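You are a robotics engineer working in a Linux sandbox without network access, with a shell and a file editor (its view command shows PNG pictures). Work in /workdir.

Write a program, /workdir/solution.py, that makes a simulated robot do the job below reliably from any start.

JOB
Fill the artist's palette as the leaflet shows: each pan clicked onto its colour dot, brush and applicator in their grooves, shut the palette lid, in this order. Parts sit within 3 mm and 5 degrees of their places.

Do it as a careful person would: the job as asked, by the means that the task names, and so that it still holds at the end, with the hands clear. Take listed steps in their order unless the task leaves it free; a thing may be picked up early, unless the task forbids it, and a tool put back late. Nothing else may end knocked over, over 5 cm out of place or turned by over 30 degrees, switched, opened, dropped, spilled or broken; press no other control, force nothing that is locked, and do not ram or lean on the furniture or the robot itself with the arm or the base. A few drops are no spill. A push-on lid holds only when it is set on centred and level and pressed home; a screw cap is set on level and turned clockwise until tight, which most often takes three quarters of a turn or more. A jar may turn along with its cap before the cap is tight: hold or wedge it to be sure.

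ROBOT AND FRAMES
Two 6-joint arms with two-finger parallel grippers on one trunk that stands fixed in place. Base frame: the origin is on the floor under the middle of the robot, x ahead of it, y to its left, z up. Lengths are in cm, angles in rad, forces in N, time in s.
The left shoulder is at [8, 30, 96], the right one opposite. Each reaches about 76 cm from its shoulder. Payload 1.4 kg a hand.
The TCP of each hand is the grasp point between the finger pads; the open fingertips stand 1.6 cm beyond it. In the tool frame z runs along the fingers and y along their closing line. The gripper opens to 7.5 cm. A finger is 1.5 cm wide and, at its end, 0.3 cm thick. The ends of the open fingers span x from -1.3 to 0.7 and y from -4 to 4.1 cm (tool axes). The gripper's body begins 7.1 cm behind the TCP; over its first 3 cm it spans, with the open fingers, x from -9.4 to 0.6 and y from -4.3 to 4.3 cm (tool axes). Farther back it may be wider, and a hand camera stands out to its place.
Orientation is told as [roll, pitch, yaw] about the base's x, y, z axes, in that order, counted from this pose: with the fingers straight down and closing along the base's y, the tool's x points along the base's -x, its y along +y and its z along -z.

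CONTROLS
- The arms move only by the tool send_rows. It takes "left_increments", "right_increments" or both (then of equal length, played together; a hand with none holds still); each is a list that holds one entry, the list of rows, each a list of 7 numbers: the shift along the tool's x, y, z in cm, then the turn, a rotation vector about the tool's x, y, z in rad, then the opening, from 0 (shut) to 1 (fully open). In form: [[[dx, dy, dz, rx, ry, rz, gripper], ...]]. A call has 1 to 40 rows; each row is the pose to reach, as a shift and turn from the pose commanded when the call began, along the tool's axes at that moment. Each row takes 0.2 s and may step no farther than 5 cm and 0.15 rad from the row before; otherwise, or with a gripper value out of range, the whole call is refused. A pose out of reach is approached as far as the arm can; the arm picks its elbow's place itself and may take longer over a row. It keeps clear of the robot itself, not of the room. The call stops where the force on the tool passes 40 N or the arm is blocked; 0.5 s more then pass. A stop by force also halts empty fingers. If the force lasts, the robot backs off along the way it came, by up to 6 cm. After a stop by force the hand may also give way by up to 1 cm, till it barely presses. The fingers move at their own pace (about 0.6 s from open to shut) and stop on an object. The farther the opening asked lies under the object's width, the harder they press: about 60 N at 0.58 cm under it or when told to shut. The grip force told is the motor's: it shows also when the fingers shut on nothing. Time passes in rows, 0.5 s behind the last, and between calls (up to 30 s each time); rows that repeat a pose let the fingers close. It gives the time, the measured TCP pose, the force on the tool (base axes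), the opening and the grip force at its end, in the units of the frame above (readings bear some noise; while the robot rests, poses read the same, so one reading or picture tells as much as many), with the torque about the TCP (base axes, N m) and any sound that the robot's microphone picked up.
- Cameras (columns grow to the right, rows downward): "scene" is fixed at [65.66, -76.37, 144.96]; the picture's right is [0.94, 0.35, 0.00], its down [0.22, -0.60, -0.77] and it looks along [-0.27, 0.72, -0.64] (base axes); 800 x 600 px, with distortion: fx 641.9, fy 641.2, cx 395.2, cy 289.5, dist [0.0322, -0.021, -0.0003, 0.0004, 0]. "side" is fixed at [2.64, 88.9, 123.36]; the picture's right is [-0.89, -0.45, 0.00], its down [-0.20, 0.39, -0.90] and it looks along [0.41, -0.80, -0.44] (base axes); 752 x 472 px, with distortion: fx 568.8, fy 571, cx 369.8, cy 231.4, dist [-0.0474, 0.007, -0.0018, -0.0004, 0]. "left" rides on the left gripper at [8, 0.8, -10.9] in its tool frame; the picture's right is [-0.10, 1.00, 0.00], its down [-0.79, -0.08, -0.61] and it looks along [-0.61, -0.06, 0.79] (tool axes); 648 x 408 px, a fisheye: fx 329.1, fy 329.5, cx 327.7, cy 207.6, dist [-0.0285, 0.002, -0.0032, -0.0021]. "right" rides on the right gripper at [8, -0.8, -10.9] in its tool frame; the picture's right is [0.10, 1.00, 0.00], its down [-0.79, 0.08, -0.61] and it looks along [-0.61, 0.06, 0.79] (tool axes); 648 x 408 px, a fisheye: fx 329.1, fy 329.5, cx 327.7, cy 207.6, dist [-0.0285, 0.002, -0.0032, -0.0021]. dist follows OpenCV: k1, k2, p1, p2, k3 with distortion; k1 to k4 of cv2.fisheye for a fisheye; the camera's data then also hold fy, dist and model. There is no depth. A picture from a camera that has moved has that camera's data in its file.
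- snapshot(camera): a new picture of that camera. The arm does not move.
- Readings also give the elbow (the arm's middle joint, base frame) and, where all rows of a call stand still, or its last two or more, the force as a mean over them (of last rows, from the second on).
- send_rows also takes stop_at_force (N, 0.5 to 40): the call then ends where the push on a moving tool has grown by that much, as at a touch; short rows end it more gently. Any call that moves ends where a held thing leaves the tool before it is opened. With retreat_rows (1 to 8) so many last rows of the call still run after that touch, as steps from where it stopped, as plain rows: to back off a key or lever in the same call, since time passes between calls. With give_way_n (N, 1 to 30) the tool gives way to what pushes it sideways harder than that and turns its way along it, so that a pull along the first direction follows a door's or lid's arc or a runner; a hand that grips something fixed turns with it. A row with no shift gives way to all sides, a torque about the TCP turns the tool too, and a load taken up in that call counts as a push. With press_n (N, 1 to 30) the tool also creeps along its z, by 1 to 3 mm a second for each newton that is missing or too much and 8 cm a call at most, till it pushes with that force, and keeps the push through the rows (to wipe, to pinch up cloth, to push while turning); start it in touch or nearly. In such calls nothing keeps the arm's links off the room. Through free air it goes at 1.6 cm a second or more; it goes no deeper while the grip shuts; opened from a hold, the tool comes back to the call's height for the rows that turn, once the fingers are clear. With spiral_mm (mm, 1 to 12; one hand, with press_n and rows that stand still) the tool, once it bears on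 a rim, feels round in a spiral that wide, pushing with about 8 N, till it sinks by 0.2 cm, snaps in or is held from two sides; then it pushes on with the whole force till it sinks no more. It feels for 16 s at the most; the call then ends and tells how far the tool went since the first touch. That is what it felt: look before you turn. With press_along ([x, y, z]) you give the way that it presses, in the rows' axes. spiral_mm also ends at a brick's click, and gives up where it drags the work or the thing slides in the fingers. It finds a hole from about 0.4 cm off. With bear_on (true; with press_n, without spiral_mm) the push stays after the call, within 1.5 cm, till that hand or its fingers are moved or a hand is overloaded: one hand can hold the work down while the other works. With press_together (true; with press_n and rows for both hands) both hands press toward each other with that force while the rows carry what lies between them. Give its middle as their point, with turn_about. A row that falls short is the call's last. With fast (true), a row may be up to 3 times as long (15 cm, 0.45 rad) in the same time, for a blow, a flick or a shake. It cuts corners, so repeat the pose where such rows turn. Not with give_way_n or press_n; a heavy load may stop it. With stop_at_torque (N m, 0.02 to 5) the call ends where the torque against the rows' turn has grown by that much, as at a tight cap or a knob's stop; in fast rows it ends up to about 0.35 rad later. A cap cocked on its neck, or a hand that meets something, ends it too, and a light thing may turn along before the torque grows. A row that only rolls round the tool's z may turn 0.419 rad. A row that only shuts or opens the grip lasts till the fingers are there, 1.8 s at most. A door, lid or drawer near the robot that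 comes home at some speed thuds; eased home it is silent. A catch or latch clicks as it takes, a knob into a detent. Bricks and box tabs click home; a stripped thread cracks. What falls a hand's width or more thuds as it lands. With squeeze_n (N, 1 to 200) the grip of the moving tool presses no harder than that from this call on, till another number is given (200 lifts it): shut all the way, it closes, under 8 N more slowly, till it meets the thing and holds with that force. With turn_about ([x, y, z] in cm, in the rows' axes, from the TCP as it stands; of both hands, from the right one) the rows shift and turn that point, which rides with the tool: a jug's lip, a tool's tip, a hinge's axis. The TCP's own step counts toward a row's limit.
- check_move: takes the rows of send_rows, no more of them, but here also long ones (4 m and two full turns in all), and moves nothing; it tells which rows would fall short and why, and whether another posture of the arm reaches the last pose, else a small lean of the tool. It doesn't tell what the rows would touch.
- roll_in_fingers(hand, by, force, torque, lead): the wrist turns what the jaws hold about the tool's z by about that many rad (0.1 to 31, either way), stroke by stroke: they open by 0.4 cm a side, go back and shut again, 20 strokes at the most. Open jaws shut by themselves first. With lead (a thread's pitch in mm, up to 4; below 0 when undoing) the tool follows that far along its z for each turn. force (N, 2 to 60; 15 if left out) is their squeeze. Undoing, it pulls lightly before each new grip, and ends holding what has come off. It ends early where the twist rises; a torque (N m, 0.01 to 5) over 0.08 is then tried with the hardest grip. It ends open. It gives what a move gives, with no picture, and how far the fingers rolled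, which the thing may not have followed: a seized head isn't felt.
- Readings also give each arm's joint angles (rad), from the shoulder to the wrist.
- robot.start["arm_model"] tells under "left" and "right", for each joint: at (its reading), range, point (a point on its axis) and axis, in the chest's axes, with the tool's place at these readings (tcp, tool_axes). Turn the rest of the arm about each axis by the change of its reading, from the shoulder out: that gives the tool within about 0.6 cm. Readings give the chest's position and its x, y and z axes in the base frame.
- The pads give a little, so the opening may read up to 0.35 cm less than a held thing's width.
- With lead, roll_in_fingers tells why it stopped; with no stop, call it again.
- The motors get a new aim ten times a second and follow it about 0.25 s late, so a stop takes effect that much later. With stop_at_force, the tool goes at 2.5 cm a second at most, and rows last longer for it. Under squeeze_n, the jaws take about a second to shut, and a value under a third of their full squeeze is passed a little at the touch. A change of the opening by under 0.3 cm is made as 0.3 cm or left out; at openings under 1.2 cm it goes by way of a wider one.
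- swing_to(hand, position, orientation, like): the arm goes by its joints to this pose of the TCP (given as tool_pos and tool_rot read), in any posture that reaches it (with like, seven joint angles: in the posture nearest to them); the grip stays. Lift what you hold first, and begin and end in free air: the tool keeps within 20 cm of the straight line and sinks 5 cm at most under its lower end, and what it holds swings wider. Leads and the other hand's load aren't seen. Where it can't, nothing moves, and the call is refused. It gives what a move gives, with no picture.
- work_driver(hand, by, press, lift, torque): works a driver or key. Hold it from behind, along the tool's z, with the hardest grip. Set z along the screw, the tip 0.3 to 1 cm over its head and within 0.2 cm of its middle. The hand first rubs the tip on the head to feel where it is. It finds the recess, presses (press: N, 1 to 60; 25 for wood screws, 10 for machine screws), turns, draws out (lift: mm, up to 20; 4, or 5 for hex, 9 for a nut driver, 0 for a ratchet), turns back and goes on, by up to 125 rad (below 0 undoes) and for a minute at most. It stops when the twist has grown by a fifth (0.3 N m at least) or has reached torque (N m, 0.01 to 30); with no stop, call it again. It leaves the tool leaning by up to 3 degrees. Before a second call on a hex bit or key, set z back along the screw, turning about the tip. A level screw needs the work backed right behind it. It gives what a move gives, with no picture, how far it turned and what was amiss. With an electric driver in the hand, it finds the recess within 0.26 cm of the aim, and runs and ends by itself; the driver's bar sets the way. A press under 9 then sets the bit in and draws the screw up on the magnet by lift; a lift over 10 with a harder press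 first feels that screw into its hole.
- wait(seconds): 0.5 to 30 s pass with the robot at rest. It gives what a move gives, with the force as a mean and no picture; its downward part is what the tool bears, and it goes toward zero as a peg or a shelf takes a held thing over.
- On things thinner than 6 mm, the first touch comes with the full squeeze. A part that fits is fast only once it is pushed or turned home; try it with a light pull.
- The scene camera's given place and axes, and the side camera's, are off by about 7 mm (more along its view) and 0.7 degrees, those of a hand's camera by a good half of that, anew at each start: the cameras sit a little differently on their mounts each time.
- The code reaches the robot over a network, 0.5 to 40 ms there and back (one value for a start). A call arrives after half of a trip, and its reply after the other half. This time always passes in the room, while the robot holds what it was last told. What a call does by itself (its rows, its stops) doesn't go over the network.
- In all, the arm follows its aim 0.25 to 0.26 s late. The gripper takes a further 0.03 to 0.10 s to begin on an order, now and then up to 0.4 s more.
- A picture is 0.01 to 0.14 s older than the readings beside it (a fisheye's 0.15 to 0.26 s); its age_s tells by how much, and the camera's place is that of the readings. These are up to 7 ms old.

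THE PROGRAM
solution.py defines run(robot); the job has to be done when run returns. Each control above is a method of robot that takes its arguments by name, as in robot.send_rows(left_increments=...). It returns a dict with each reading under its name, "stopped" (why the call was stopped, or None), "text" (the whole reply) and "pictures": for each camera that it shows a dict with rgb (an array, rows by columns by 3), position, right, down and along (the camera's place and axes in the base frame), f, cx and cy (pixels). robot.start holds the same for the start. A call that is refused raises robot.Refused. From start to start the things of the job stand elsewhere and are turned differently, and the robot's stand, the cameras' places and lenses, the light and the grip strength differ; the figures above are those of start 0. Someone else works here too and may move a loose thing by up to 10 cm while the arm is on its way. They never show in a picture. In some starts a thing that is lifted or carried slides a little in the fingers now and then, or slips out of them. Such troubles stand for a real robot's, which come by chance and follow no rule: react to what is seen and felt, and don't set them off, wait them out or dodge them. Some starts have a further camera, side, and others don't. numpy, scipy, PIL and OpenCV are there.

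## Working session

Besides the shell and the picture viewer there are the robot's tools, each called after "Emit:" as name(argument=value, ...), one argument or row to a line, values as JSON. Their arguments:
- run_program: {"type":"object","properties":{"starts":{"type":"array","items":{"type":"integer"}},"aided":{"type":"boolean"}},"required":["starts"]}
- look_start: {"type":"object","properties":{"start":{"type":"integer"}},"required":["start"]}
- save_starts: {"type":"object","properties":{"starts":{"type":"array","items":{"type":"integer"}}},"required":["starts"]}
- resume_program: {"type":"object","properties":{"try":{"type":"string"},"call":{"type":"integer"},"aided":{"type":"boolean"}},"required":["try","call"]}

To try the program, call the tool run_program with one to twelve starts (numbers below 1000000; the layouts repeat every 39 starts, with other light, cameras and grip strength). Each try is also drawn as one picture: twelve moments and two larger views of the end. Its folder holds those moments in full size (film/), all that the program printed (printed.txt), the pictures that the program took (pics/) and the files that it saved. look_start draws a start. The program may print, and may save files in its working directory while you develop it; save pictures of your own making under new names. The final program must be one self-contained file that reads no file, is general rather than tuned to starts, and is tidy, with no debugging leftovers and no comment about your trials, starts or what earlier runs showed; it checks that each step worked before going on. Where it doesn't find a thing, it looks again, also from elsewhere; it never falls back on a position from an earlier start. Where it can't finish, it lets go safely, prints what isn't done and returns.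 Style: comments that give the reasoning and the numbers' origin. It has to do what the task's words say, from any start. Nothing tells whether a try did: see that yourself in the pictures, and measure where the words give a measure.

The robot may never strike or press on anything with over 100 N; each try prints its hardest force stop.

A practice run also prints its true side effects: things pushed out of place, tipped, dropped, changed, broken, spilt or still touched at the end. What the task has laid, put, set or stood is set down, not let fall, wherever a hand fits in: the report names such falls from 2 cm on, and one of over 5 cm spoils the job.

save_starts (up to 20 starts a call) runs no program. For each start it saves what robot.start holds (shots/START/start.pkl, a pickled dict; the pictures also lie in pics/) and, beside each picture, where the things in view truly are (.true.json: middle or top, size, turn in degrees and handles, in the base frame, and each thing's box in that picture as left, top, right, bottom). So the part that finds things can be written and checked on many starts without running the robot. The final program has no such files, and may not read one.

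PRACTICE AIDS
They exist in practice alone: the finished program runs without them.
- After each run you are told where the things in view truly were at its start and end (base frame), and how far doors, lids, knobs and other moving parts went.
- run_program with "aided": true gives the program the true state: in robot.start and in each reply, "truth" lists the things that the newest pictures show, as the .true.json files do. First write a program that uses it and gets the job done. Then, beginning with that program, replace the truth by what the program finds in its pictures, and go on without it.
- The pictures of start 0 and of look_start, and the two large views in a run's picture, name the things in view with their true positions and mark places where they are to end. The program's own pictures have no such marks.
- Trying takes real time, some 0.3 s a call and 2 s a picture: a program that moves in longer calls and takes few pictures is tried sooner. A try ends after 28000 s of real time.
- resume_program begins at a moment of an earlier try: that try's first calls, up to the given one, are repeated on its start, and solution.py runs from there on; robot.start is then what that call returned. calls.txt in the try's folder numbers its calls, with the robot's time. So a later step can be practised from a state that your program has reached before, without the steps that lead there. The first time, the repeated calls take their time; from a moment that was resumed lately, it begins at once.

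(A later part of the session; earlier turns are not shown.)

```bash
kill -- -$(cat /tmp/bash_jobs.1000/410154d1ac7e/pid); cd /workdir; ls; ls w w/src; wc -l w/src/*; cat /tmp/bash_jobs.1000/410154d1ac7e/stdout | tail -60
```

```text
pics
runs
shots
solution.py
start0
w
w:
BB.pkl
O.pkl
R.npy
T.pkl
ba.py
ba0.pkl
build.py
c0.png
c1.png
calA.pkl
calA.py
calB.py
colst.py
dead.py
devlib.py
e1.py
e2.py
ed.py
far.py
fing.py
fk0.py
geo.py
gr.py
kin0.py
lay.py
leaf.txt
lid2.py
lid3.py
lidm.py
m.png
m0.png
m1.png
mont.py
off.py
org.py
p1.py
p2.py
p3.py
p4.py
p5.py
p6.py
p7.py
p8.py
pal.py
palpos.pkl
q1.py
q2.py
q3.py
q4.py
q5.py
q6.py
q7.py
q8.py
rim.py
src
src_013
stat.py
stk.py
sub.py
t1.pkl
t1.py
t10.py
t11.py
t2.py
t3.py
t4.py
t5.py
t6.py
t7.py
t8.py
t9.py
v1.py
v2.py
x1.py
x2.py
x3.py
x4.py
x5.py
x6.py
x7.py
x8.py
xlib.py

w/src:
a_core.py
b_vision.py
c_detect.py
d_arm.py
e_plan.py
f_job.py
z_run.py
  245 w/src/a_core.py
  327 w/src/b_vision.py
  223 w/src/c_detect.py
  224 w/src/d_arm.py
  339 w/src/e_plan.py
  460 w/src/f_job.py
   15 w/src/z_run.py
 1833 total
0 15s tilt3 relay39 [brown blusher [ 19. -23.] r drag [-3. -5.] [56. 45. 45.]] relay39
1 5s tilt6 relay12 relay39 relay6
2 301s tilt6 [cream pan [-19.  -0.] l drag [3. 0.] [-16.   0. -15.]] [cream pan [-16.  -0.] l drag [2. 2.] [-64.  15.   0.]] [cream pan [-14.   2.] l drag [0. 3.] [64. 10.  0.]] [cream pan [-14.   5.] l drag [2. 2.] [ 72.   0. -15.]] [cream pan [-12.   7.] l drag [3. 0.] [48.  0.  0.]] [cream pan [-9.  7.] l drag [-1.  3.] [-112.    0.    0.]] [cream pan [-9. 10.] l drag [1. 3.] [-0. 15.  0.]] [cream pan [-9. 13.] l drag [3. 0.] [56.  0.  0.]] [cream pan [-6. 13.] l drag [3. 0.] [-24.   0.   0.]] [beige pan [ 14. -23.] r drag [-2. -4.] [48. 55. 60.]] [beige pan [ 12. -27.] r drag [3. 0.] [24. 40.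  0.]] [beige pan [ 15. -27.] r drag [3. 0.] [24. 45. 15.]] [beige pan [ 18. -27.] r drag [-3.  2.] [16. 45. 15.]] [beige pan [ 15. -25.] r drag [-3.  0.] [24. 45.  0.]] [beige pan [ 12. -25.] r drag [3. 0.] [32. 45. -0.]] [beige pan [ 15. -25.] r drag [-3.  0.] [24. 45.  0.]] [beige pan [ 12. -25.] r drag [3. 0.] [16. 50. -0.]] [beige pan [ 15. -25.] r drag [-3.  0.] [16. 50.  0.]] relay15 relay39 relay0 relay15 relay-3 relay18
3 8s tilt6 relay27 relay-15 relay0 relay0
4 3s tilt6 relay-3
5 4s tilt6 relay42 relay30 relay24 relay27 relay-3 relay12 relay15
6 229s tilt6 [brown pan [ 17. -31.] r drag [3. 0.] [24. 50.  0.]] [brown pan [ 20. -31.] r drag [0. 3.] [ 8. 50. 30.]] [brown pan [ 20. -28.] r drag [-3.  2.] [16. 50. 45.]] [brown pan [ 18. -26.] r drag [-3.  2.] [40. 50.  0.]] [brown pan [ 15. -25.] r drag [-3.  0.] [32. 50.  0.]] [brown pan [ 12. -25.] r drag [3. 0.] [32. 50.  0.]] [brown pan [ 15. -25.] r drag [-3.  0.] [40. 50.  0.]] [brown pan [ 12. -25.] r drag [3. 0.] [40. 45. 15.]] [brown pan [ 15. -25.] r drag [-3.  0.] [32. 50.  0.]] relay3 relay33 LID55 [black pan [11. -3.] l drag [1. 4.] [-56.  45. -30.]] relay33 LID122 relay27 [pink blusher [  0. -28.] l drag [3. 0.] [-32.  45.   0.]] [pink blusher [  3. -28.] l drag [3. 0.] [ -8.  50. -30.]] [pink blusher [  6. -28.] l drag [-3.  1.] [-16.  50. -30.]] [pink blusher [  3. -27.] l drag [3. 0.] [-16.  50. -30.]] [pink blusher [  6. -27.] l drag [-3.  0.] [ -8.  50. -30.]] [pink blusher [  3. -27.] l drag [3. 0.] [-16.  50. -30.]] [pink blusher [  6. -27.] l drag [-3.  0.] [-16.  50. -30.]] [pink blusher [  3. -27.] l drag [3. 0.] [-16.  50. -30.]] [pink blusher [  6. -27.] l drag [-3.  0.] [-16.  50. -30.]]
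7 278s tilt6 relay3 [brown pan [-14. -35.] l drag [3. 0.] [-48.  35.   0.]] [brown pan [-11. -35.] l drag [2. 2.] [-88.  40.   0.]] [brown pan [ -9. -33.] l drag [2. 2.] [-24.  40.   0.]] [brown pan [ -6. -31.] l drag [3. 0.] [-56.  40.   0.]] [brown pan [ -3. -31.] l drag [3. 0.] [-56.  45.   0.]] [brown pan [ -0. -31.] l drag [3. 0.] [-48.  45.  30.]] [brown pan [  3. -31.] l drag [3. 2.] [-24.  50. -30.]] [brown pan [  5. -29.] l drag [3. 0.] [-24.  55. -45.]] [brown pan [  8. -29.] l drag [3. 2.] [-40.  55.  60.]] relay12 relay45 [pink blusher [  5. -34.] l drag [3. 0.] [-32.  60. -75.]] [pink blusher [  8. -34.] l drag [-3.  2.] [-24.  60. -75.]] [pink blusher [  6. -33.] l drag [3. 0.] [-32.  60. -60.]] [pink blusher [  9. -33.] l drag [-3.  1.] [-48.  60.  75.]] [pink blusher [  6. -32.] l drag [3. 0.] [-24.  55. -75.]] [pink blusher [  9. -32.] l drag [-1.  3.] [-24.  55. -75.]] [pink blusher [  8. -29.] l drag [3. 1.] [-40.  55.  75.]] [pink blusher [ 11. -28.] l drag [-3.  1.] [-40.  55.  75.]] [pink blusher [  8. -27.] l drag [3. 0.] [-40.  55.  60.]]
8 5s tilt6 relay3 relay0 relay33
9 4s tilt6 
10 13s tilt6 relay45 LID85 [green pan [17. -5.] r drag [ 1. -4.] [ 72.  45. -15.]] relay42 LID122
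11 57s tilt6 relay42 relay24 relay30 relay12 LID68 [blue pan [16. -6.] l drag [-1.  3.] [-56.  45.  30.]] LID55 [blue pan [16. -4.] l drag [-2.  2.] [-48.  45.   0.]] [blue pan [13. -1.] l drag [-1.  3.] [-40.  35.   0.]] relay30 LID122 [pink blusher [ 13. -26.] l drag [-4. -1.] [-16.  45.  75.]] relay36 relay12 relay15 [applicator [ 7. 12.] l drag [-2.  4.] [-24.  20.   0.]]
12 149s tilt6 relay48 relay6 relay3 relay24 relay9 [pink blusher [ -7. -49.] l drag [3. 0.] [-72.  60.  60.]] [pink blusher [ -4. -49.] l drag [3. 2.] [-64.  60.  75.]] [pink blusher [ -1. -48.] l drag [3. 2.] [-40.  60. -90.]] [pink blusher [  1. -46.] l drag [2. 2.] [-72.  60.  90.]] [pink blusher [  4. -44.] l drag [2. 2.] [-64.  60.  75.]] [pink blusher [  6. -42.] l drag [2. 2.] [-56.  60.  90.]] [pink blusher [  8. -40.] l drag [2. 3.] [-48.  60.  90.]] [pink blusher [  9. -37.] l drag [2. 3.] [-16.  60. -75.]] [pink blusher [ 11. -35.] l drag [2. 2.] [ -8.  60. -75.]] relay24 relay33
13 16s tilt3 [brown blusher [ 21. -20.] r drag [-2. -7.] [80. 55. 45.]] relay42 relay-9
```

```bash
cd /workdir; cat w/src/a_core.py; cat w/src/d_arm.py
```

```text
"""Fill the artist's palette as its leaflet shows, then shut the lid.

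The wells leave 0.6 mm of room round a pan, while the fingertips lie up to 2 cm
from where the joints say. So each arm is first calibrated against the palette
with its own camera, and every part is then steered over its well in pictures
that show both. A pan snaps audibly only in its own well: that is the check.

Lengths are in cm, angles in rad. Places are in the palette's frame: the origin
is the middle of the pink well on the top face, x points from the grooves to the
hinge, y to the left, z up. Sizes of the things and of the hand were measured in
the cameras' pictures unless another source is named.
"""
from copy import copy
from dataclasses import dataclass

import cv2
import numpy as np
from scipy.optimize import least_squares, linear_sum_assignment
from scipy.spatial.transform import Rotation

UP = np.array([0.0, 0.0, 1.0])


class Setback(Exception):
    """A step did not work; the message says what was seen or felt."""


class Stopped(Setback):
    """The robot ended a move by itself."""


# ------------------------------------------------------------------ the things

TABLE_Z = -1.4
TABLE = (-24.0, 36.0, -65.0, 42.5)      # x from, x to, y from, y to
PLATE = (-10.55, 7.05, -22.3, 2.73)     # the palette's white top face
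FIXTURE = (-11.8, 7.5, -23.8, 4.2)      # the dark nest that holds the palette
WELL_DEPTH = 0.5
ON_PALETTE_Z = -0.25                    # a stray part lies on the face, in a well, or askew between
DOT_RADIUS, DOT_Z = 0.62, -0.455
HINGE, LID_LENGTH, LID_THICKNESS = np.array([7.3, 0, 0.1]), 17.85, 1.0
CLASP = 18.0, 0.5                       # from the hinge, and over the lid's underside
LID_OPEN = np.radians(130)              # where the open lid rests on its stop
LID_STAYS = np.radians(55)              # the hinge's friction holds it down to 40 degrees
LEAFLET_LEAN = np.radians(30)


@dataclass(frozen=True)
class Shape:
    """A footprint: a rectangle, or a disc. Its x runs along the length."""
    length: float
    width: float
    round: bool = False
    shift: float = 0.0                  # of its middle along x

    def distance(self, xy):
        """Signed distance of points, given in the shape's axes, from its edge."""
        x, y = xy[..., 0] - self.shift, xy[..., 1]
        if self.round:
            return np.hypot(x, y) - self.width / 2
        dx, dy = np.abs(x) - self.length / 2, np.abs(y) - self.width / 2
        outside = np.hypot(np.maximum(dx, 0), np.maximum(dy, 0))
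        return outside + np.minimum(np.maximum(dx, dy), 0)

    def outline(self, spacing=0.3, grow=0.0):
        """Points along the edge and their outward normals, both with z = 0."""
        a, b = self.length / 2 + grow, self.width / 2 + grow
        if self.round:
            t = np.linspace(0, 2 * np.pi, max(8, int(2 * np.pi * b / spacing)), endpoint=False)
            normals = np.stack([np.cos(t), np.sin(t), 0 * t], 1)
            return normals * b, normals
        points, normals = [], []
        for (nx, ny), out, half in (((1, 0), a, b), ((-1, 0), a, b), ((0, 1), b, a), ((0, -1), b, a)):
            count = max(3, int(2 * half / spacing))
            for t in np.linspace(-half, half, count + 2)[1:-1]:
                points.append((self.shift + nx * out - ny * t, ny * out + nx * t, 0))
                normals.append((nx, ny, 0))
        return np.array(points, float), np.array(normals, float)


@dataclass(frozen=True)
class Kind:
    body: Shape
    height: float
    face: Shape                         # the evenly coloured area that is tracked
    well: Shape
    gloss: float                        # by how much (log) the lamps may brighten the face
    band: tuple = ()                    # a stick's most vivid stretch: from, to, and its colour change

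    @property
    def pan(self):
        """Pans have a metal rim, a colour dot and a snap; the two sticks just lie in their grooves."""
        return not self.band

    @property
    def lever(self):
        """How far an error in yaw moves its ends, per rad."""
        return 0.0 if self.body.round else self.body.length / 2


EYE_SHADOW = Kind(Shape(2.6, 2.6, True), 1.1, Shape(2.4, 2.4, True), Shape(2.72, 2.72, True), 0.04)
BLUSHER = Kind(Shape(4.8, 2.7), 1.1, Shape(4.6, 2.5), Shape(4.92, 2.82), 0.04)
BRUSH = Kind(Shape(13.0, 1.2), 1.2, Shape(8.6, 1.2, shift=-2.2), Shape(13.3, 1.36), 0.6,
             band=(2.08, 4.38, (0.5, 0.5, -1)))                   # the gold ferrule
APPLICATOR = Kind(Shape(7.0, 1.1), 0.95, Shape(4.0, 0.9), Shape(7.3, 1.26), 0.2,
                  band=(-2.0, 2.0, (1, -1, 0)))                 # the pink handle

# The leaflet's order, each with its well's middle and its colour as red, green
# and blue over those of the grey table, which cancels light and colour cast.
LEAFLET = [
    ("cream pan", EYE_SHADOW, (4.2, 0.0), (1.35, 1.23, 1.06)),
    ("beige pan", EYE_SHADOW, (4.2, -4.2), (1.18, 0.93, 0.71)),
    ("orange pan", EYE_SHADOW, (4.2, -8.4), (1.16, 0.64, 0.35)),
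    ("brown pan", EYE_SHADOW, (4.2, -12.6), (0.61, 0.43, 0.35)),
    ("pink pan", EYE_SHADOW, (0.0, 0.0), (1.31, 0.87, 0.97)),
    ("red pan", EYE_SHADOW, (0.0, -4.2), (0.97, 0.35, 0.37)),
    ("purple pan", EYE_SHADOW, (0.0, -8.4), (0.65, 0.44, 0.72)),
    ("black pan", EYE_SHADOW, (0.0, -12.6), (0.33, 0.32, 0.31)),
    ("yellow pan", EYE_SHADOW, (-4.2, 0.0), (1.31, 1.09, 0.42)),
    ("green pan", EYE_SHADOW, (-4.2, -4.2), (0.52, 0.72, 0.40)),
    ("teal pan", EYE_SHADOW, (-4.2, -8.4), (0.34, 0.78, 0.76)),
    ("blue pan", EYE_SHADOW, (-4.2, -12.6), (0.38, 0.48, 0.84)),
    ("pink blusher", BLUSHER, (4.2, -18.5), (1.39, 0.91, 0.97)),
    ("orange blusher", BLUSHER, (0.0, -18.5), (1.28, 0.78, 0.55)),
    ("brown blusher", BLUSHER, (-4.2, -18.5), (0.92, 0.59, 0.43)),
    ("brush", BRUSH, (-8.19, -5.3), (0.32, 0.30, 0.30)),
    ("applicator", APPLICATOR, (-8.19, -17.5), (1.02, 0.52, 0.68)),
]
STICK_ROUNDING = 0.3
HOME_YAW = -np.pi / 2                   # long parts lie along y, the brush's head to the right


class Part:
    """One thing of the job. A place is x, y, the z of its underside, and yaw."""

    def __init__(self, name, kind, well, colour):
        self.name, self.kind, self.colour = name, kind, np.array(colour)
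        self.home = np.array([*well, -WELL_DEPTH, HOME_YAW])
        self.place = None               # where it was last seen
        self.done = False


# -------------------------------------------------------------------- geometry

def rot(axis, angle):
    """Rotation matrices about x (0), y (1) or z (2), for any array of angles."""
    angle = np.asarray(angle, float)
    i, j = (axis + 1) % 3, (axis + 2) % 3
    m = np.zeros(angle.shape + (3, 3))
    m[..., axis, axis] = 1
    m[..., i, i] = m[..., j, j] = np.cos(angle)
    m[..., j, i], m[..., i, j] = np.sin(angle), -np.sin(angle)
    return m


def turn_matrix(vector):
    return Rotation.from_rotvec(vector).as_matrix()


def turn_vector(matrix):
    return Rotation.from_matrix(matrix).as_rotvec()


def unit(v):
    return v / (np.linalg.norm(v, axis=-1, keepdims=True) + 1e-12)


def wrap(angle, period=2 * np.pi):
    return (angle + period / 2) % period - period / 2


def put(points, place, height=0.0):
    """Points given in a part's axes, when the part lies at this place."""
    return points @ rot(2, place[3]).T + place[:3] + height * UP


def distance_to(shape, place, points):
    """Signed distance, seen from above, of points from a footprint at a place."""
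    return shape.distance((points[..., :2] - place[:2]) @ rot(2, place[3])[:2, :2])


def within(area, points, grow=0.0):
    x, y = points[..., 0], points[..., 1]
    return (x > area[0] - grow) & (x < area[1] + grow) & (y > area[2] - grow) & (y < area[3] + grow)


# The links, from robot.start["arm_model"]: a base joint about z, three joints
# that pitch in one plane, then a joint across the hand and the roll about it.
BASES = {"left": np.array([6.0, 30.0, 96.0]), "right": np.array([6.0, -30.0, 96.0])}
SHOULDER, UPPER_ARM, FOREARM, FOREARM_BEND, WRIST_LINK = 2.0, 26.4, 25.22, 0.24, 7.4
WRIST = np.array([-4.4, 0.0, -16.63])   # where the last two axes cross, in tool axes
# The elbow's own stop is nearer to straight, but the arm trails its command
# by centimetres once that joint is under 0.55 rad.
JOINT_LOW = np.array([-2.5, -1.5, 0.55, -1.536, -1.536, -2.059])
JOINT_HIGH = np.array([2.5, 2.05, 3.05, 1.536, 1.536, 2.059])
FINGERS_DOWN = np.diag([-1.0, 1.0, -1.0])


def link_pitches(q):
    """Angles from the vertical of the upper arm, the forearm and the wrist link."""
    return q[..., 1], q[..., 1] + q[..., 2] - FOREARM_BEND, q[..., 1] + q[..., 2] + q[..., 3]


def forward(q):
    """The TCP's place from the arm's base, and the tool's axes, for joint angles."""
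    a, b, c = link_pitches(q)
    out = SHOULDER + UPPER_ARM * np.sin(a) + FOREARM * np.sin(b) + WRIST_LINK * np.sin(c)
    up = UPPER_ARM * np.cos(a) + FOREARM * np.cos(b) + WRIST_LINK * np.cos(c)
    axes = rot(2, q[..., 0]) @ rot(1, c) @ rot(0, q[..., 4]) @ rot(2, q[..., 5])
    wrist = np.stack([out * np.cos(q[..., 0]), out * np.sin(q[..., 0]), up], -1)
    return wrist - axes @ WRIST, axes


def inverse(tcp, axes):
    """Joint angles, elbow up. Beyond reach the elbow comes out under its limit."""
    wrist = tcp + axes @ WRIST
    heading = np.arctan2(wrist[..., 1], wrist[..., 0])
    m = rot(2, -heading) @ axes
    pitch = np.arctan2(m[..., 0, 2], m[..., 2, 2]) % (2 * np.pi)
    across = -np.arcsin(np.clip(m[..., 1, 2], -1, 1))
    roll = np.arctan2(m[..., 1, 0], m[..., 1, 1])
    out = np.hypot(wrist[..., 0], wrist[..., 1]) - SHOULDER - WRIST_LINK * np.sin(pitch)
    up = wrist[..., 2] - WRIST_LINK * np.cos(pitch)
    cosine = (out ** 2 + up ** 2 - UPPER_ARM ** 2 - FOREARM ** 2) / (2 * UPPER_ARM * FOREARM)
    bend = np.arccos(np.clip(cosine, -1, 1))
    shoulder = np.arctan2(out, up) - np.arctan2(FOREARM * np.sin(bend), UPPER_ARM + FOREARM * np.cos(bend))
    elbow = bend + FOREARM_BEND
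    return np.stack([heading, shoulder, elbow, pitch - shoulder - elbow, across, roll], -1)


# A finger's cross sections from the tip back: z, x of its slanted edge, thickness.
# Its straight edge, on the camera's side, lies at x = 0.65 and ends in a corner at x = 0.5.
TIP_CORNER = 0.5
FINGER = np.array([(1.6, -0.5, 0.3), (-1.2, -3.6, 1.0), (-2.9, -5.5, 1.8), (-5.0, -9.6, 2.7), (-6.5, -9.6, 2.9)])
RAIL = np.array([(x, y, z) for x in (-9.4, 0.6) for y in (-4.8, 4.8) for z in (-6.5, -9.0)])


def finger_pieces(opening):
    """Corners of convex pieces that make up the two fingers, in tool axes."""
    rings = [[(0.65, 0, z), (0.65, thick, z), (x, 0.3, z), (x, 0, z)] for z, x, thick in FINGER]
    rings[0][:2] = [(TIP_CORNER, 0, 1.6), (TIP_CORNER, 0.3, 1.6)]
    pieces = np.array([a + b for a, b in zip(rings, rings[1:])]) + [0, opening / 2, 0]
    return np.concatenate([pieces, pieces * [1, -1, 1]])


# ------------------------------------------------------------------------ arms

# A pose is x, y, z of the point between the fingertips, then yaw, tilt and roll.
# With yaw along the arm's heading, tilt leans the fingers outward, which lengthens
# the reach; the closing line stays level as long as roll is zero.
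TIP = np.array([0.0, 0.0, 1.6])
POSE_WEIGHTS = np.array([1, 1, 1, 25, 25, 25])     # about how far a rad moves the wrist
FULL_OPENING = 7.5
# The joints stick by up to half a degree. Those that a descent does not turn are
# swung this far before each stop, so that they always stick on the same side.
SWING = np.array([0.016, 0, 0, 0, 0.016, 0.016])
STIFFNESS = np.array([8000, 7500, 7500, 1200, 1200, 1000])     # N cm per rad, from pushes on the table


def pose_axes(poses):
    return rot(2, poses[..., 3]) @ rot(1, -poses[..., 4]) @ FINGERS_DOWN @ rot(2, poses[..., 5])


def raised(pose, height):
    return pose + np.multiply.outer(height, [0, 0, 1, 0, 0, 0])


def span(a, b):
    return np.linalg.norm((b - a) * POSE_WEIGHTS, axis=-1)


def line(a, b, step):
    """Poses from a (left out) to b, at most step apart."""
    return np.linspace(a, b, 1 + max(1, int(np.ceil(span(a, b) / step - 1e-6))))[1:]


def weight_moments(q):
    """The moments (N m) of the arm's own weight about joints 2 to 5, for rough link masses."""
    a, b, c = link_pitches(q)
    hand = rot(1, c) @ rot(0, q[..., 4]) @ rot(2, q[..., 5]) @ (np.array([-4, 0, -11]) - WRIST)
    wrist = 1.15 * WRIST_LINK * np.sin(c) + 0.75 * hand[..., 0]
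    elbow = wrist + 2.11 * FOREARM * np.sin(b)
    return 0.0981 * np.stack([elbow + 3.25 * UPPER_ARM * np.sin(a), elbow, wrist, -0.75 * hand[..., 1] * np.cos(c)], -1)


class Calibration:
    """Where an arm's hand and camera truly are for given joint readings."""

    # The unknowns and their spread: joint offsets, the base's shift and lean,
    # the camera's shift and turn on its mount, and the sag per N m of joints 2 to 5.
    SPREAD = np.r_[[0.05] * 6, 2, 2, 2, 0.008, 0.02, [0.4] * 3, [0.007] * 3, 0.001, 0.002, 0.005, 0.01]
    USUAL_SAG = np.array([0.0007, 0, 0.01, 0.021])

    def __init__(self, side, origin):
        self.base = BASES[side] - origin
        sign = 1 if side == "left" else -1          # the mount is as the robot's description gives it
        along = unit(np.array([-0.609, -0.06 * sign, 0.791]))
        right = unit(np.cross(along, [1, 0.098 * sign, 0]))
        self.nominal = np.array([8.01, 0.8 * sign, -10.97]), np.stack([right, np.cross(along, right), along], 1)
        self.x = np.zeros(len(self.SPREAD))
        self.fixes = []                 # joint readings, camera place and axes, weights
        self.tips = None                # a picture, and the open fingertips' pixels in it

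    def sag(self, q):
        return np.insert(weight_moments(q) * (self.USUAL_SAG + self.x[17:]), [0, 4], 0, axis=-1)

    def stand(self):
        return self.base + self.x[6:9], turn_matrix(np.r_[self.x[9:11], 0])

    def mount(self):
        """The camera's place and axes in tool axes."""
        return self.nominal[0] + self.x[11:14], turn_matrix(self.x[14:17]) @ self.nominal[1]

    def tool(self, q):
        base, lean = self.stand()
        tcp, axes = forward(q + self.x[:6] + self.sag(q + self.x[:6]))
        return base + tcp @ lean.T, lean @ axes

    def camera(self, q):
        (tcp, axes), (place, turn) = self.tool(q), self.mount()
        return tcp + axes @ place, axes @ turn

    def joints(self, poses):
        """The joint readings at which the hand truly has these poses."""
        base, lean = self.stand()
        axes = pose_axes(poses)
        q = inverse((poses[..., :3] - axes @ TIP - base) @ lean, lean.T @ axes)
        return q - self.sag(q) - self.x[:6]

    def add(self, q, view, covariance):
        """Take in where a picture of the palette put the camera, and fit all anew."""
        # Play in the gears leaves 0.3 mm and 0.001 rad that no model explains.
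        covariance = covariance + np.diag(np.repeat([0.03, 0.001], 3) ** 2)
        self.fixes.append((q, view.position, view.axes, np.linalg.inv(np.linalg.cholesky(covariance))))
        self.fit()

    def fit(self):
        q, positions, axes, weights = (np.array(a) for a in zip(*self.fixes))

        def misses(scaled):
            self.x = scaled * self.SPREAD
            position, turn = self.camera(q)
            errors = np.c_[positions - position, turn_vector(axes @ turn.transpose(0, 2, 1))]
            tips = []
            if self.tips:
                tips = View(self.tips[0], *self.mount()).project(fingertips(FULL_OPENING)) - self.tips[1]
            return np.r_[np.einsum("nij,nj->ni", weights, errors).ravel(), np.ravel(tips), scaled]

        self.x = least_squares(misses, self.x / self.SPREAD, loss="soft_l1", f_scale=2, x_scale="jac").x * self.SPREAD


class Arm:
    """Moves one arm to true poses, and keeps track of what it was last told."""

    def __init__(self, robot, side):
        self.robot, self.side = robot, side
        self.model = None               # set once the palette is found
        self.pose = None                # the pose last aimed at
        self.opening = FULL_OPENING
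        self.load = np.zeros((0, 3))    # the corners of what it holds, in tool axes
        self.lag = np.zeros(6)          # how far the joints stop short after a slow descent
        self.heard = []
        self.cast = np.ones(3)          # its camera's colour cast
        self.read(robot.start)
        self.command = forward(self.q)

    def read(self, reply):
        axes = Rotation.from_euler("xyz", reply[self.side + "_tool_rot"]).as_matrix() @ FINGERS_DOWN
        self.q = inverse(reply[self.side + "_tool_pos"] - BASES[self.side], axes)
        self.gap = reply[self.side + "_opening"]
        self.heard.append(str(reply.get("heard", "")))
        dev_reply(self, reply)  #dev

    def actual(self):
        """The pose last aimed at, with the position and yaw that the joints have truly reached."""
        tcp, axes = self.model.tool(self.q)
        turned = turn_vector(axes @ pose_axes(self.pose).T)[2]
        return np.r_[tcp + axes @ TIP, self.pose[3] + turned, self.pose[4:]]

    def swing(self, tcp, axes):
        """Go to a reading given outright, which also makes the command known exactly."""
        angles = Rotation.from_matrix(axes @ FINGERS_DOWN).as_euler("xyz")
        self.read(self.robot.swing_to(hand=self.side, position=(tcp + BASES[self.side]).tolist(),
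                                      orientation=angles.tolist()))
        self.command = tcp, axes

    def send(self, joints, **options):
        """Play rows of joint angles. A stop leaves the hand where the robot has put it."""
        path = np.concatenate([inverse(*self.command)[None], joints])
        tcp, axes = forward(path)
        # Split what is longer than a row may be: 5 cm and 0.15 rad, less a reserve.
        sizes = np.maximum(np.linalg.norm(np.diff(tcp, axis=0), axis=1) / 4,
                           np.linalg.norm(turn_vector(axes[:-1].transpose(0, 2, 1) @ axes[1:]), axis=1) / 0.125)
        joints = np.concatenate([np.linspace(a, b, 2 + int(size))[1:] for a, b, size in zip(path, path[1:], sizes)])
        # Twenty rows turn by less than pi, so the rows' rotation vectors stay continuous.
        for chunk in np.array_split(joints, 1 + (len(joints) - 1) // 20):
            (tcp, axes), (last_tcp, last_axes) = forward(chunk), self.command
            rows = np.c_[(tcp - last_tcp) @ last_axes, turn_vector(last_axes.T @ axes),
                         np.full(len(chunk), min(1, self.opening / FULL_OPENING))]
            reply = self.robot.send_rows(**{self.side + "_increments": [rows.tolist()]}, **options)
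            self.read(reply)
            self.command = tcp[-1], axes[-1]
            if reply["stopped"]:
                self.command = forward(self.q)
                raise Stopped(f"the {self.side} arm was stopped: {reply['stopped']}")

    def move(self, poses, **options):
        self.send(self.model.joints(np.array(poses)) + self.lag, **options)
        self.pose = poses[-1]

    def grip(self, opening, squeeze=25):
        """Open or shut; a row that does nothing else lasts till the fingers are there."""
        self.opening = opening
        self.send(inverse(*self.command)[None], squeeze_n=squeeze)

    def settle(self, pose, way=(), rise=1.2, tolerance=np.inf, lever=0.0):
        """Come down slowly on a pose, after these poses, and hop till it is met within tolerance.

        Friction stops the joints some millimetres short, but by the same amount
        each time if they arrive in the same way, so the shortfall is added on.
        An error in yaw counts as it shows at this lever from the fingertips.
        """
        aim = self.model.joints(pose)
        for _ in range(5):
            steps = int(np.ceil(rise / 0.25))
            descent = self.model.joints(raised(pose, rise * np.r_[[1] * 5, np.linspace(1, 0, steps + 1)[1:], 0, 0]))
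            descent[:5] -= np.outer([0.5, 1, 1, 0.6, 0.25], SWING)
            before = list(way) if len(way) else line(self.pose, raised(pose, rise), 1.5)
            self.send(np.r_[self.model.joints(np.array(before)), descent] + self.lag)
            self.pose, way = pose, ()
            shortfall = np.clip(aim - self.q, -0.015, 0.015)
            self.lag = np.clip(self.lag + shortfall, -0.03, 0.03)
            dev(f"  settle err {(self.actual() - pose)[:4] * [1, 1, 1, 57.3]} lag {np.degrees(self.lag)}", 2)  #dev
            if np.linalg.norm((self.actual() - pose)[:4] * [1, 1, 0.6, lever]) < tolerance:
                break

    def pressing(self, joints, force):
        """Joint angles to command so that the fingertips, held at these, press with a force."""
        def tips(q):
            tcp, axes = forward(q)
            return tcp + axes @ TIP

        joints = joints[..., None, :]
        levers = (tips(joints + 1e-4 * np.eye(6)) - tips(joints)) / 1e-4
        return joints[..., 0, :] + levers @ force / STIFFNESS

    def push(self, force):
        """Press straight down, by 3 N a row, and ease off again."""
        rest = inverse(*self.command)
        full = self.pressing(rest, -force * UP)
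        steps = int(np.ceil(force / 3))
        self.send(np.r_[np.linspace(rest, full, steps + 1)[1:], [full, full], np.linspace(full, rest, steps // 2 + 2)])

    def view(self, picture, q, gap):
        """A picture of this arm's camera, placed by the calibration, with the hand masked."""
        picture = balanced(picture, self.cast)
        in_hand = View(picture, *self.model.mount())
        # Until the fingertips are located, the mount's error shifts them by some 15 pixels.
        for piece in [*finger_pieces(gap), RAIL]:
            in_hand.hide(piece, 5 if self.model.tips else 16)
        return View(picture, *self.model.camera(q), in_hand.hidden)

    def look(self):
        picture = self.robot.snapshot(camera=self.side)["pictures"][self.side]
        dev_picture(self, picture)  #dev
        # A held part's face shows right up to the pads, so the mask keeps back from them.
        return self.view(picture, self.q, self.gap + (0.9 if len(self.load) else 0))
```

```bash
cd /workdir; cat w/src/e_plan.py
```

```text
# -------------------------------------------------------------------- planning

TRAVEL_Z = 2.5      # fingertips over the palette; what slips out from there falls under 3.5 cm
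TIP_HEIGHT = 0.5    # over a part's underside, so that it enters its well while still held
LID_CLEAR = np.radians(116)     # opened this far, the lid leaves room for a hand over every well
CAGE = 5.5          # the opening with which the fingers straddle the lid's edge
TILTS = np.radians(np.arange(-21, 52, 3))


def hand_spheres(opening):
    """Middles (tool axes) and radii of spheres that cover the hand, with a margin."""
    spheres = []
    for z in (1.6, 0.9, 0.0, -1.2, -2.9, -4.0, -5.0):
        slant, thick = (np.interp(-z, -FINGER[:, 0], FINGER[:, i]) for i in (1, 2))
        radius = min(0.6, 0.08 + 0.2 * (1.6 - z))
        for x, y in ((slant, 0.3), ((slant + 0.65) / 2, thick / 2), (0.65, thick)):
            spheres += [(x, side * (opening / 2 + y), z, radius) for side in (-1, 1)]
    spheres += [(x, y, -7.7, 1.8) for x in (-8.4, -5.8, -3.0, -0.4) for y in (-3.7, -1.2, 1.2, 3.7)]    # rail
    spheres += [(-4.4, 0, z, 3.7) for z in (-11.5, -14.0, -16.6)]                                      # motors
    spheres += [(1.5, 0, -12.0, 2.4), (5.0, 0, -12.0, 2.4), (8.8, -0.8, -12.0, 2.3), (8.8, 0.8, -12.0, 2.3)]
    return np.array(spheres)[:, :3], np.array(spheres)[:, 3]


def box(low, high, origin=0.0, axes=np.eye(3)):
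    """A box between two corners, which are given in these axes from this origin."""
    low, high = np.array(low, float), np.array(high, float)
    return origin + axes @ (low + high) / 2, axes, (high - low) / 2


def box_distance(points, middle, axes, half):
    d = np.abs((points - middle) @ axes) - half
    return np.linalg.norm(np.maximum(d, 0), axis=-1) + np.minimum(d.max(-1), 0)


def lid_box(angle):
    return box((-LID_LENGTH, PLATE[2], 0), (0, PLATE[3], LID_THICKNESS), HINGE, rot(1, angle))


def leaflet_box(foot, edge):
    """The leaflet, from the x of its foot and the y of its right edge; it may stand turned by 3 degrees."""
    return box((-0.3, 0, 0), (12, 44, 31), np.array([foot, edge, TABLE_Z]), rot(2, 0.04) @ rot(1, LEAFLET_LEAN))


def hidden_by(obstacle, eye, points):
    middle, axes, half = obstacle
    start, rays = (eye - middle) @ axes, (points - eye) @ axes + 1e-9
    ends = np.stack([(-half - start) / rays, (half - start) / rays])
    return ends.min(0).max(-1) < np.minimum(ends.max(0).min(-1), 1)


class Room:
    """What the arms must keep clear of, and ways round it."""

    def __init__(self, origin, parts):
        self.parts = parts
        self.lid = LID_OPEN
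        self.random = np.random.default_rng(0)
        self.leaflet = leaflet_box(12, -10)             # room for it to spare, until it is located
        self.beam = box((-30, -44, 0), (16, 44, 87), -origin)               # it carries the arms
        self.boxes = [self.beam, box((FIXTURE[0], FIXTURE[2], -9), (FIXTURE[1], FIXTURE[3], 0)),
                      box((-40, TABLE[3], -9), (50, 90, 12))]               # things on the next table
        self.boxes += [box((-5, -5, -10), (6, 5, 7), base - origin) for base in BASES.values()]

    def with_lid(self, angle):
        """The same room as it would be with the lid at this angle."""
        room = copy(self)
        room.lid = angle
        return room

    def hides(self, eye, points):
        return hidden_by(self.leaflet, eye, points) | hidden_by(self.beam, eye, points)

    def clearance(self, arm, poses, opening, skip=None):
        """How far the arm stays from everything at each pose; -9 where it can't take the pose."""
        q = arm.model.joints(poses)
        reached = np.all((q > JOINT_LOW + 0.02) & (q < JOINT_HIGH - 0.04), -1)
        result = np.full(reached.shape, -9.0)
        if not reached.any():
            return result
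        q, poses = q[reached] + arm.model.x[:6], poses[reached]
        middles, radii = hand_spheres(opening)
        middles = np.concatenate([middles, arm.load, [WRIST]]) - TIP
        points = poses[:, None, :3] + middles @ pose_axes(poses).transpose(0, 2, 1)
        # The wrist link and the forearm's front half, back from the wrist.
        _, forearm, link = (np.stack([np.sin(p) * np.cos(q[:, 0]), np.sin(p) * np.sin(q[:, 0]), np.cos(p)], -1)
                            for p in link_pitches(q))
        links = [points[:, -1] - a * link - b * forearm for a, b in ((3.7, 0), (7.4, 0), (7.4, 4), (7.4, 8), (7.4, 12))]
        points = np.concatenate([points[:, :-1], np.stack(links, 1)], 1)
        radii = np.r_[radii, np.zeros(len(arm.load)), [4.0] * len(links)]
        distance = points[..., 2] - TABLE_Z
        for obstacle in self.boxes + [self.leaflet, lid_box(self.lid)]:
            distance = np.minimum(distance, box_distance(points, *obstacle))
        low = points[..., 2] - radii < 3
        for part in self.parts:
            if part.place is not None and part is not skip:
                beside = distance_to(part.kind.body, part.place, points[low])
                over = points[low][:, 2] - part.place[2] - part.kind.height
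                gap = np.hypot(np.maximum(beside, 0), np.maximum(over, 0)) + np.minimum(np.maximum(beside, over), 0)
                distance[low] = np.minimum(distance[low], gap)
        result[reached] = (distance - radii).min(-1)
        return result

    def facing(self, arm, poses):
        """The same poses, with their angles counted so that the wrist turns the short way."""
        offset = poses[..., :2] - arm.model.stand()[0][:2]
        heading = np.arctan2(offset[..., 1], offset[..., 0])
        poses = np.array(poses)
        poses[..., 3] = heading + wrap(poses[..., 3] - heading)
        poses[..., 5] = poses[..., 3] - heading - wrap(poses[..., 3] - poses[..., 5] - heading)
        return poses

    def way(self, arm, goal, margin=0.9):
        """Rows of poses from the arm's pose to a goal: straight, else by two random trees that meet."""
        ends = np.array([arm.pose, goal])

        def room(poses):
            # A new calibration or a stop may leave the arm's own pose just outside its limits.
            return np.maximum(self.clearance(arm, poses, arm.opening), np.where(span(ends[0], poses) < 3, -0.5, -9))

        end_room = np.maximum(room(ends), -0.5) - 0.15

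        def free(a, b):
            poses = line(a, b, 1.2)
            needed = np.minimum(margin, np.min(end_room + 0.1 * span(poses[:, None], ends), 1))
            return np.all(room(poses) >= needed)

        path = list(ends) if free(*ends) else self.grow_trees(arm, ends, free)
        rows = []
        while len(path) > 1:
            ahead = next(i for i in range(len(path) - 1, 0, -1) if i == 1 or free(path[0], path[i]))
            # The arm trails its command by a row and more, so it goes slowly where it is tight
            # and pauses at corners.
            poses = line(path[0], path[ahead], 0.5)
            progress = np.cumsum(0.5 / np.clip(1.2 + room(poses), 1.2, 3.0))
            rows += [*poses[np.flatnonzero(np.diff(np.ceil(progress)))], poses[-1], poses[-1]]
            path = path[ahead:]
        return rows

    def grow_trees(self, arm, ends, free):
        trees = [[[end]] for end in ends]               # each node is the path from the root to it
        low, high = ends.min(0), ends.max(0)
        for count in range(3000):
            # Stay close at first, and low with a load.
            wider = np.array([1, 1, 0.05 if len(arm.load) else 0.6, 0.06, 0.02, 0]) * min(25, 5 + count / 20)
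            wider[2] += max(0, count - 600) / 100
            target = self.random.uniform(low - wider * [1, 1, 0, 1, 1, 1], high + wider)
            for index in (count % 2, 1 - count % 2):
                node = min(trees[index], key=lambda path: span(path[-1], target))
                if index == count % 2:
                    target = line(node[-1], target, 12)[0]
                if not free(node[-1], target):
                    break
                trees[index].append(node + [target])
            else:
                return trees[0][-1] + trees[1][-1][-2::-1]
        raise Setback(f"the {arm.side} arm has no free way")

    def grips(self, arm, part, place):
        """Poses that hold a part at a place, and their costs, by tilt and by turn against the part."""
        kind = part.kind
        count = 24 if kind.body.round else 4 if kind.pan else 2
        turns = np.arange(count) * 2 * np.pi / count
        poses = self.facing(arm, grip_pose(kind, place, turns, TILTS[:, None]))
        costs = np.full(poses.shape[:2], np.inf)
        at_home = place is part.home
        for width in set(grip_width(kind, turns)):
            these = grip_width(kind, turns) == width
            lifts = np.array([0, 1.2, TRAVEL_Z - place[2] - TIP_HEIGHT])[:, None, None]
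            # In its well a part is let go with the fingertips just over the plate.
            lifts[0] = 0.1 * at_home
            room = self.clearance(arm, raised(poses[:, these], lifts), width + (0.9 if at_home else 1.6), part)
            costs[:, these] = np.where(room.min(0) > 0, 0.6 / (0.5 + room[1:].min(0).clip(0, 1)), np.inf)
        eyes = poses[..., :3] + pose_axes(poses) @ (arm.model.mount()[0] - TIP) + 2.2 * UP
        costs[self.hides(eyes, place[:3] + [-1.5, 0, 1])] = np.inf
        # Tilt lowers the camera, whose flatter view then tells less about where things are.
        costs += (TILTS[:, None] / (0.35 if at_home else 0.7)) ** 2 + 0.15 * arm.model.joints(poses)[..., 5] ** 2
        if kind.body.round:
            best = np.arange(len(TILTS))[:, None], costs.argmin(1)[:, None]
            return poses[best], costs[best]
        return poses, costs

    def spots(self, part):
        """Free places on the table to set a part down, those near the palette first."""
        points = grid(np.add(TABLE, [5, -20, 5, -5]), TABLE_Z, 5.0).reshape(-1, 3)
        free = ~within(FIXTURE, points, part.kind.body.length / 2 + 2.5)
        for other in self.parts:
            if other.place is not None and other is not part:
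                free &= distance_to(other.kind.body, other.place, points) > part.kind.body.length / 2 + 3
        points = sorted(points[free], key=lambda p: np.linalg.norm(p - [-10, -10, 0]))[:30]
        yaws = [0] if part.kind.body.round else np.arange(8) * np.pi / 4
        return [np.r_[point, yaw] for point in points for yaw in yaws]

    def next_leg(self, arms, part):
        """The best next move toward a part's well: arm, pick pose, place, and the pose there.

        A part is set down with the tilt and turn that it was taken with. Where that
        does not suit its well, it goes to a spot from which it can be taken anew.
        """
        def best(starts, place):
            options = []
            for arm, (picks, pick_costs) in starts.items():
                poses, costs = homes[arm] if place is part.home else tables[arm]
                index = np.unravel_index(np.argmin(pick_costs + costs), costs.shape)
                options.append(((pick_costs + costs)[index], arm, picks[index], place, poses[index]))
            return min(options, key=lambda option: option[0])

        opened = self if self.lid > LID_CLEAR else self.with_lid(LID_CLEAR)
        here = {arm: self.grips(arm, part, part.place) for arm in arms}
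        homes = {arm: opened.grips(arm, part, part.home) for arm in arms}
        cost, *leg = best(here, part.home)
        # From the palette, where it may lie askew, or with the lid in the way, it goes to the table first.
        if within(FIXTURE, part.place) or opened is not self:
            cost = np.inf
        # A second leg is worth it only if it makes the work at the well clearly easier.
        detour = 1.5
        least = detour + 1 + sum(min(costs.min() for _, costs in t.values()) for t in (here, homes))
        for spot in self.spots(part):
            if cost <= least + 1:
                break
            tables = {arm: self.grips(arm, part, spot) for arm in arms}
            first, *first_leg = best(here, spot)
            if first + best(tables, part.home)[0] + detour < cost:
                cost, leg = first + best(tables, part.home)[0] + detour, first_leg
        return leg if np.isfinite(cost) else None

    def slides_free(self, part, places):
        """At which places a part would lie clear of the nest, the leaflet and the other parts."""
        points = places[..., None, :3] + put(part.kind.body.outline(0.8)[0], part.place * [0, 0, 0, 1])
        room = np.minimum(box_distance(points, *self.leaflet), box_distance(points, *self.boxes[1]))
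        for other in self.parts:
            if other.place is not None and other is not part:
                room = np.minimum(room, distance_to(other.kind.body, other.place, points))
        room = room.min(-1)
        return room >= np.minimum(0.5, room[..., :1] - 0.05)

    def drag(self, arms, part, margin, partway=False):
        """Arm and poses that slide a part, under the shut fingertips, to where it can be gripped.

        The tips may come at any slant, which reaches farther and lower than a grip does.
        With partway, a drag that only brings it nearer to the palette's side will do.
        """
        angles = np.radians(np.stack(np.meshgrid(np.arange(-120, 121, 8), np.arange(0, 66, 5),
                                                 np.arange(-135, 136, 15)), -1).reshape(-1, 3))
        touches = np.c_[np.zeros((len(angles), 3)), angles]
        corners = (finger_pieces(0)[[0, 4], :4].reshape(-1, 3) - TIP) @ pose_axes(touches).transpose(0, 2, 1)
        lowest = corners[..., 2] < corners[..., 2].min(1, keepdims=True) + 0.1
        touches[:, :3] = part.place[:3] + part.kind.height * UP - np.mean(corners, 1, where=lowest[..., None])
        headings = np.arange(24) * np.pi / 12
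        shifts = np.arange(15)[:, None] * 1.5 * rot(2, headings)[:, None, :, 0]     # by heading and length
        free = self.slides_free(part, part.place[:3] + shifts)
        ends = []
        for arm in arms:
            def room(poses):
                # The soft arm is pressed down on the part, and lifted off it again.
                return np.min([self.clearance(arm, raised(poses, z), 0, part) for z in (0, 1.2)], 0)

            fit = touches[room(touches) > margin]
            fit = fit[self.clearance(arm, raised(fit, 0.3), 0) > 0]     # only the tips may bear on it
            fit = self.random.permutation(fit)[:120]
            poses = fit[:, None, None] + np.concatenate([shifts, 0 * shifts], -1)
            least = np.full(poses.shape[:-1], -9.0)
            least[:, free] = room(poses[:, free])
            least = np.minimum.accumulate(least, -1)
            for heading, length in np.argwhere(least.max(0, initial=-9) > margin):
                best = np.argmax(least[:, heading, length].clip(0, 1) - 0.3 * np.abs(fit[:, 5]) - 0.5 * fit[:, 4])
                if length >= 2 and least[best, heading, length] > margin:
                    ends.append((arm, self.facing(arm, poses[best, heading, :length + 1]), shifts[heading, length]))
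        for arm, poses, shift in sorted(ends, key=lambda end: len(end[1])):
            # It must be within reach also if it stays 2 cm behind.
            places = [part.place + np.r_[shift - short * unit(shift), 0] for short in (2, 0)]
            if all(any(np.isfinite(self.grips(other, part, place)[1]).any() for other in arms) for place in places):
                return arm, poses

        def gain(end):
            side = np.array([4, FIXTURE[3] + 5] if end[0].side == "left" else [4, FIXTURE[2] - 5])
            return np.linalg.norm(part.place[:2] - side) - np.linalg.norm(part.place[:2] + end[2][:2] - side)

        end = max(ends, key=gain) if partway and ends else None
        return end[:2] if end and gain(end) > 2 else None

    def lid_stroke(self, arms, goal):
        """Arm, angle reached and poses that take the lid as far as can be toward an angle.

        The open fingers straddle its edge, so they lead it either way and bear it
        where it would fall. The hand keeps its direction all through a stroke.
        """
        angles = np.linspace(self.lid, goal, 2 + int(abs(goal - self.lid) / 0.06))
        count = 40000
        radius, y, yaw, tilt, roll = self.random.uniform([9, -60, -2.2, 0.2, -np.pi], [25, 40, 2.2, 1.7, np.pi],
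                                                         (count, 5)).T
        # Spots that fall outside the lid are drawn in to lie just inside its edge.
        inset = self.random.uniform(1.2, 2.5, count)
        radius, y = np.minimum(radius, LID_LENGTH - inset), np.clip(y, PLATE[2] + inset, PLATE[3] - inset)
        radial, outward = lid_axes(angles)
        poses = np.zeros((count, len(angles), 6)) + np.stack([0 * y, y, 0 * y, yaw, tilt, roll], -1)[:, None]
        poses[..., :3] += HINGE + radius[:, None, None] * radial + LID_THICKNESS / 2 * outward
        half = CAGE / 2 * pose_axes(poses[:, 0])[..., 1]
        inside = np.minimum(LID_LENGTH - radius[:, None] - np.abs(half @ radial.T),
                            (np.minimum(y - PLATE[2], PLATE[3] - y) - np.abs(half[:, 1]))[:, None])
        straddles = (inside > 0.8) & (np.abs(half @ outward.T) > LID_THICKNESS / 2 + 0.8)
        strokes = []
        for arm in arms:
            alive, least = np.arange(count), np.full(count, 1.0)
            for i, angle in enumerate(angles):
                alive = alive[straddles[alive, i]]
                room = self.with_lid(angle)
                least[alive] = np.minimum(least[alive], room.clearance(arm, poses[alive, i], CAGE))
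                alive = alive[least[alive] > 0.3]
                drawn_back = room.clearance(arm, backed_off(poses[alive, i], 5), CAGE)
                if i == 0:
                    alive = alive[drawn_back > 0.8]
                elif (drawn_back > 0.5).any():
                    ends = alive[drawn_back > 0.5]
                    best = ends[np.argmax(least[ends] + 0.03 * radius[ends])]
                    strokes.append((i + 3 * least[best], arm, angles[i], self.facing(arm, poses[best, :i + 1])))
        if not strokes:
            raise Setback("neither hand reaches the lid")
        return max(strokes, key=lambda stroke: stroke[0] + 2 * (stroke[2] == goal))[1:]


def backed_off(poses, distance):
    """Poses drawn back along the fingers."""
    return poses - distance * np.concatenate([pose_axes(poses)[..., 2], 0 * poses[..., 3:]], -1)


def grip_width(kind, turn):
    return np.where(np.abs(np.sin(turn)) > 0.7, kind.body.length, kind.body.width)


def grip_pose(kind, place, turn, tilt):
    """The pose that holds a part near its centre of weight, with the lowest corner at TIP_HEIGHT."""
    yaw, tilt = np.broadcast_arrays(place[3] + turn, tilt)
    centre = put(np.array([-1.0 if kind is BRUSH else 0, 0, 0]), place)
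    # Tilted, the fingertip's edge bears only near its lower corner.
    ahead = np.clip(tilt, -0.3, 0.3) * np.cos(tilt)
    z = centre[2] + TIP_HEIGHT + TIP_CORNER * np.abs(np.sin(tilt))
    return np.stack([centre[0] + ahead * np.cos(yaw), centre[1] + ahead * np.sin(yaw), z, yaw, tilt, 0 * z], -1)
```

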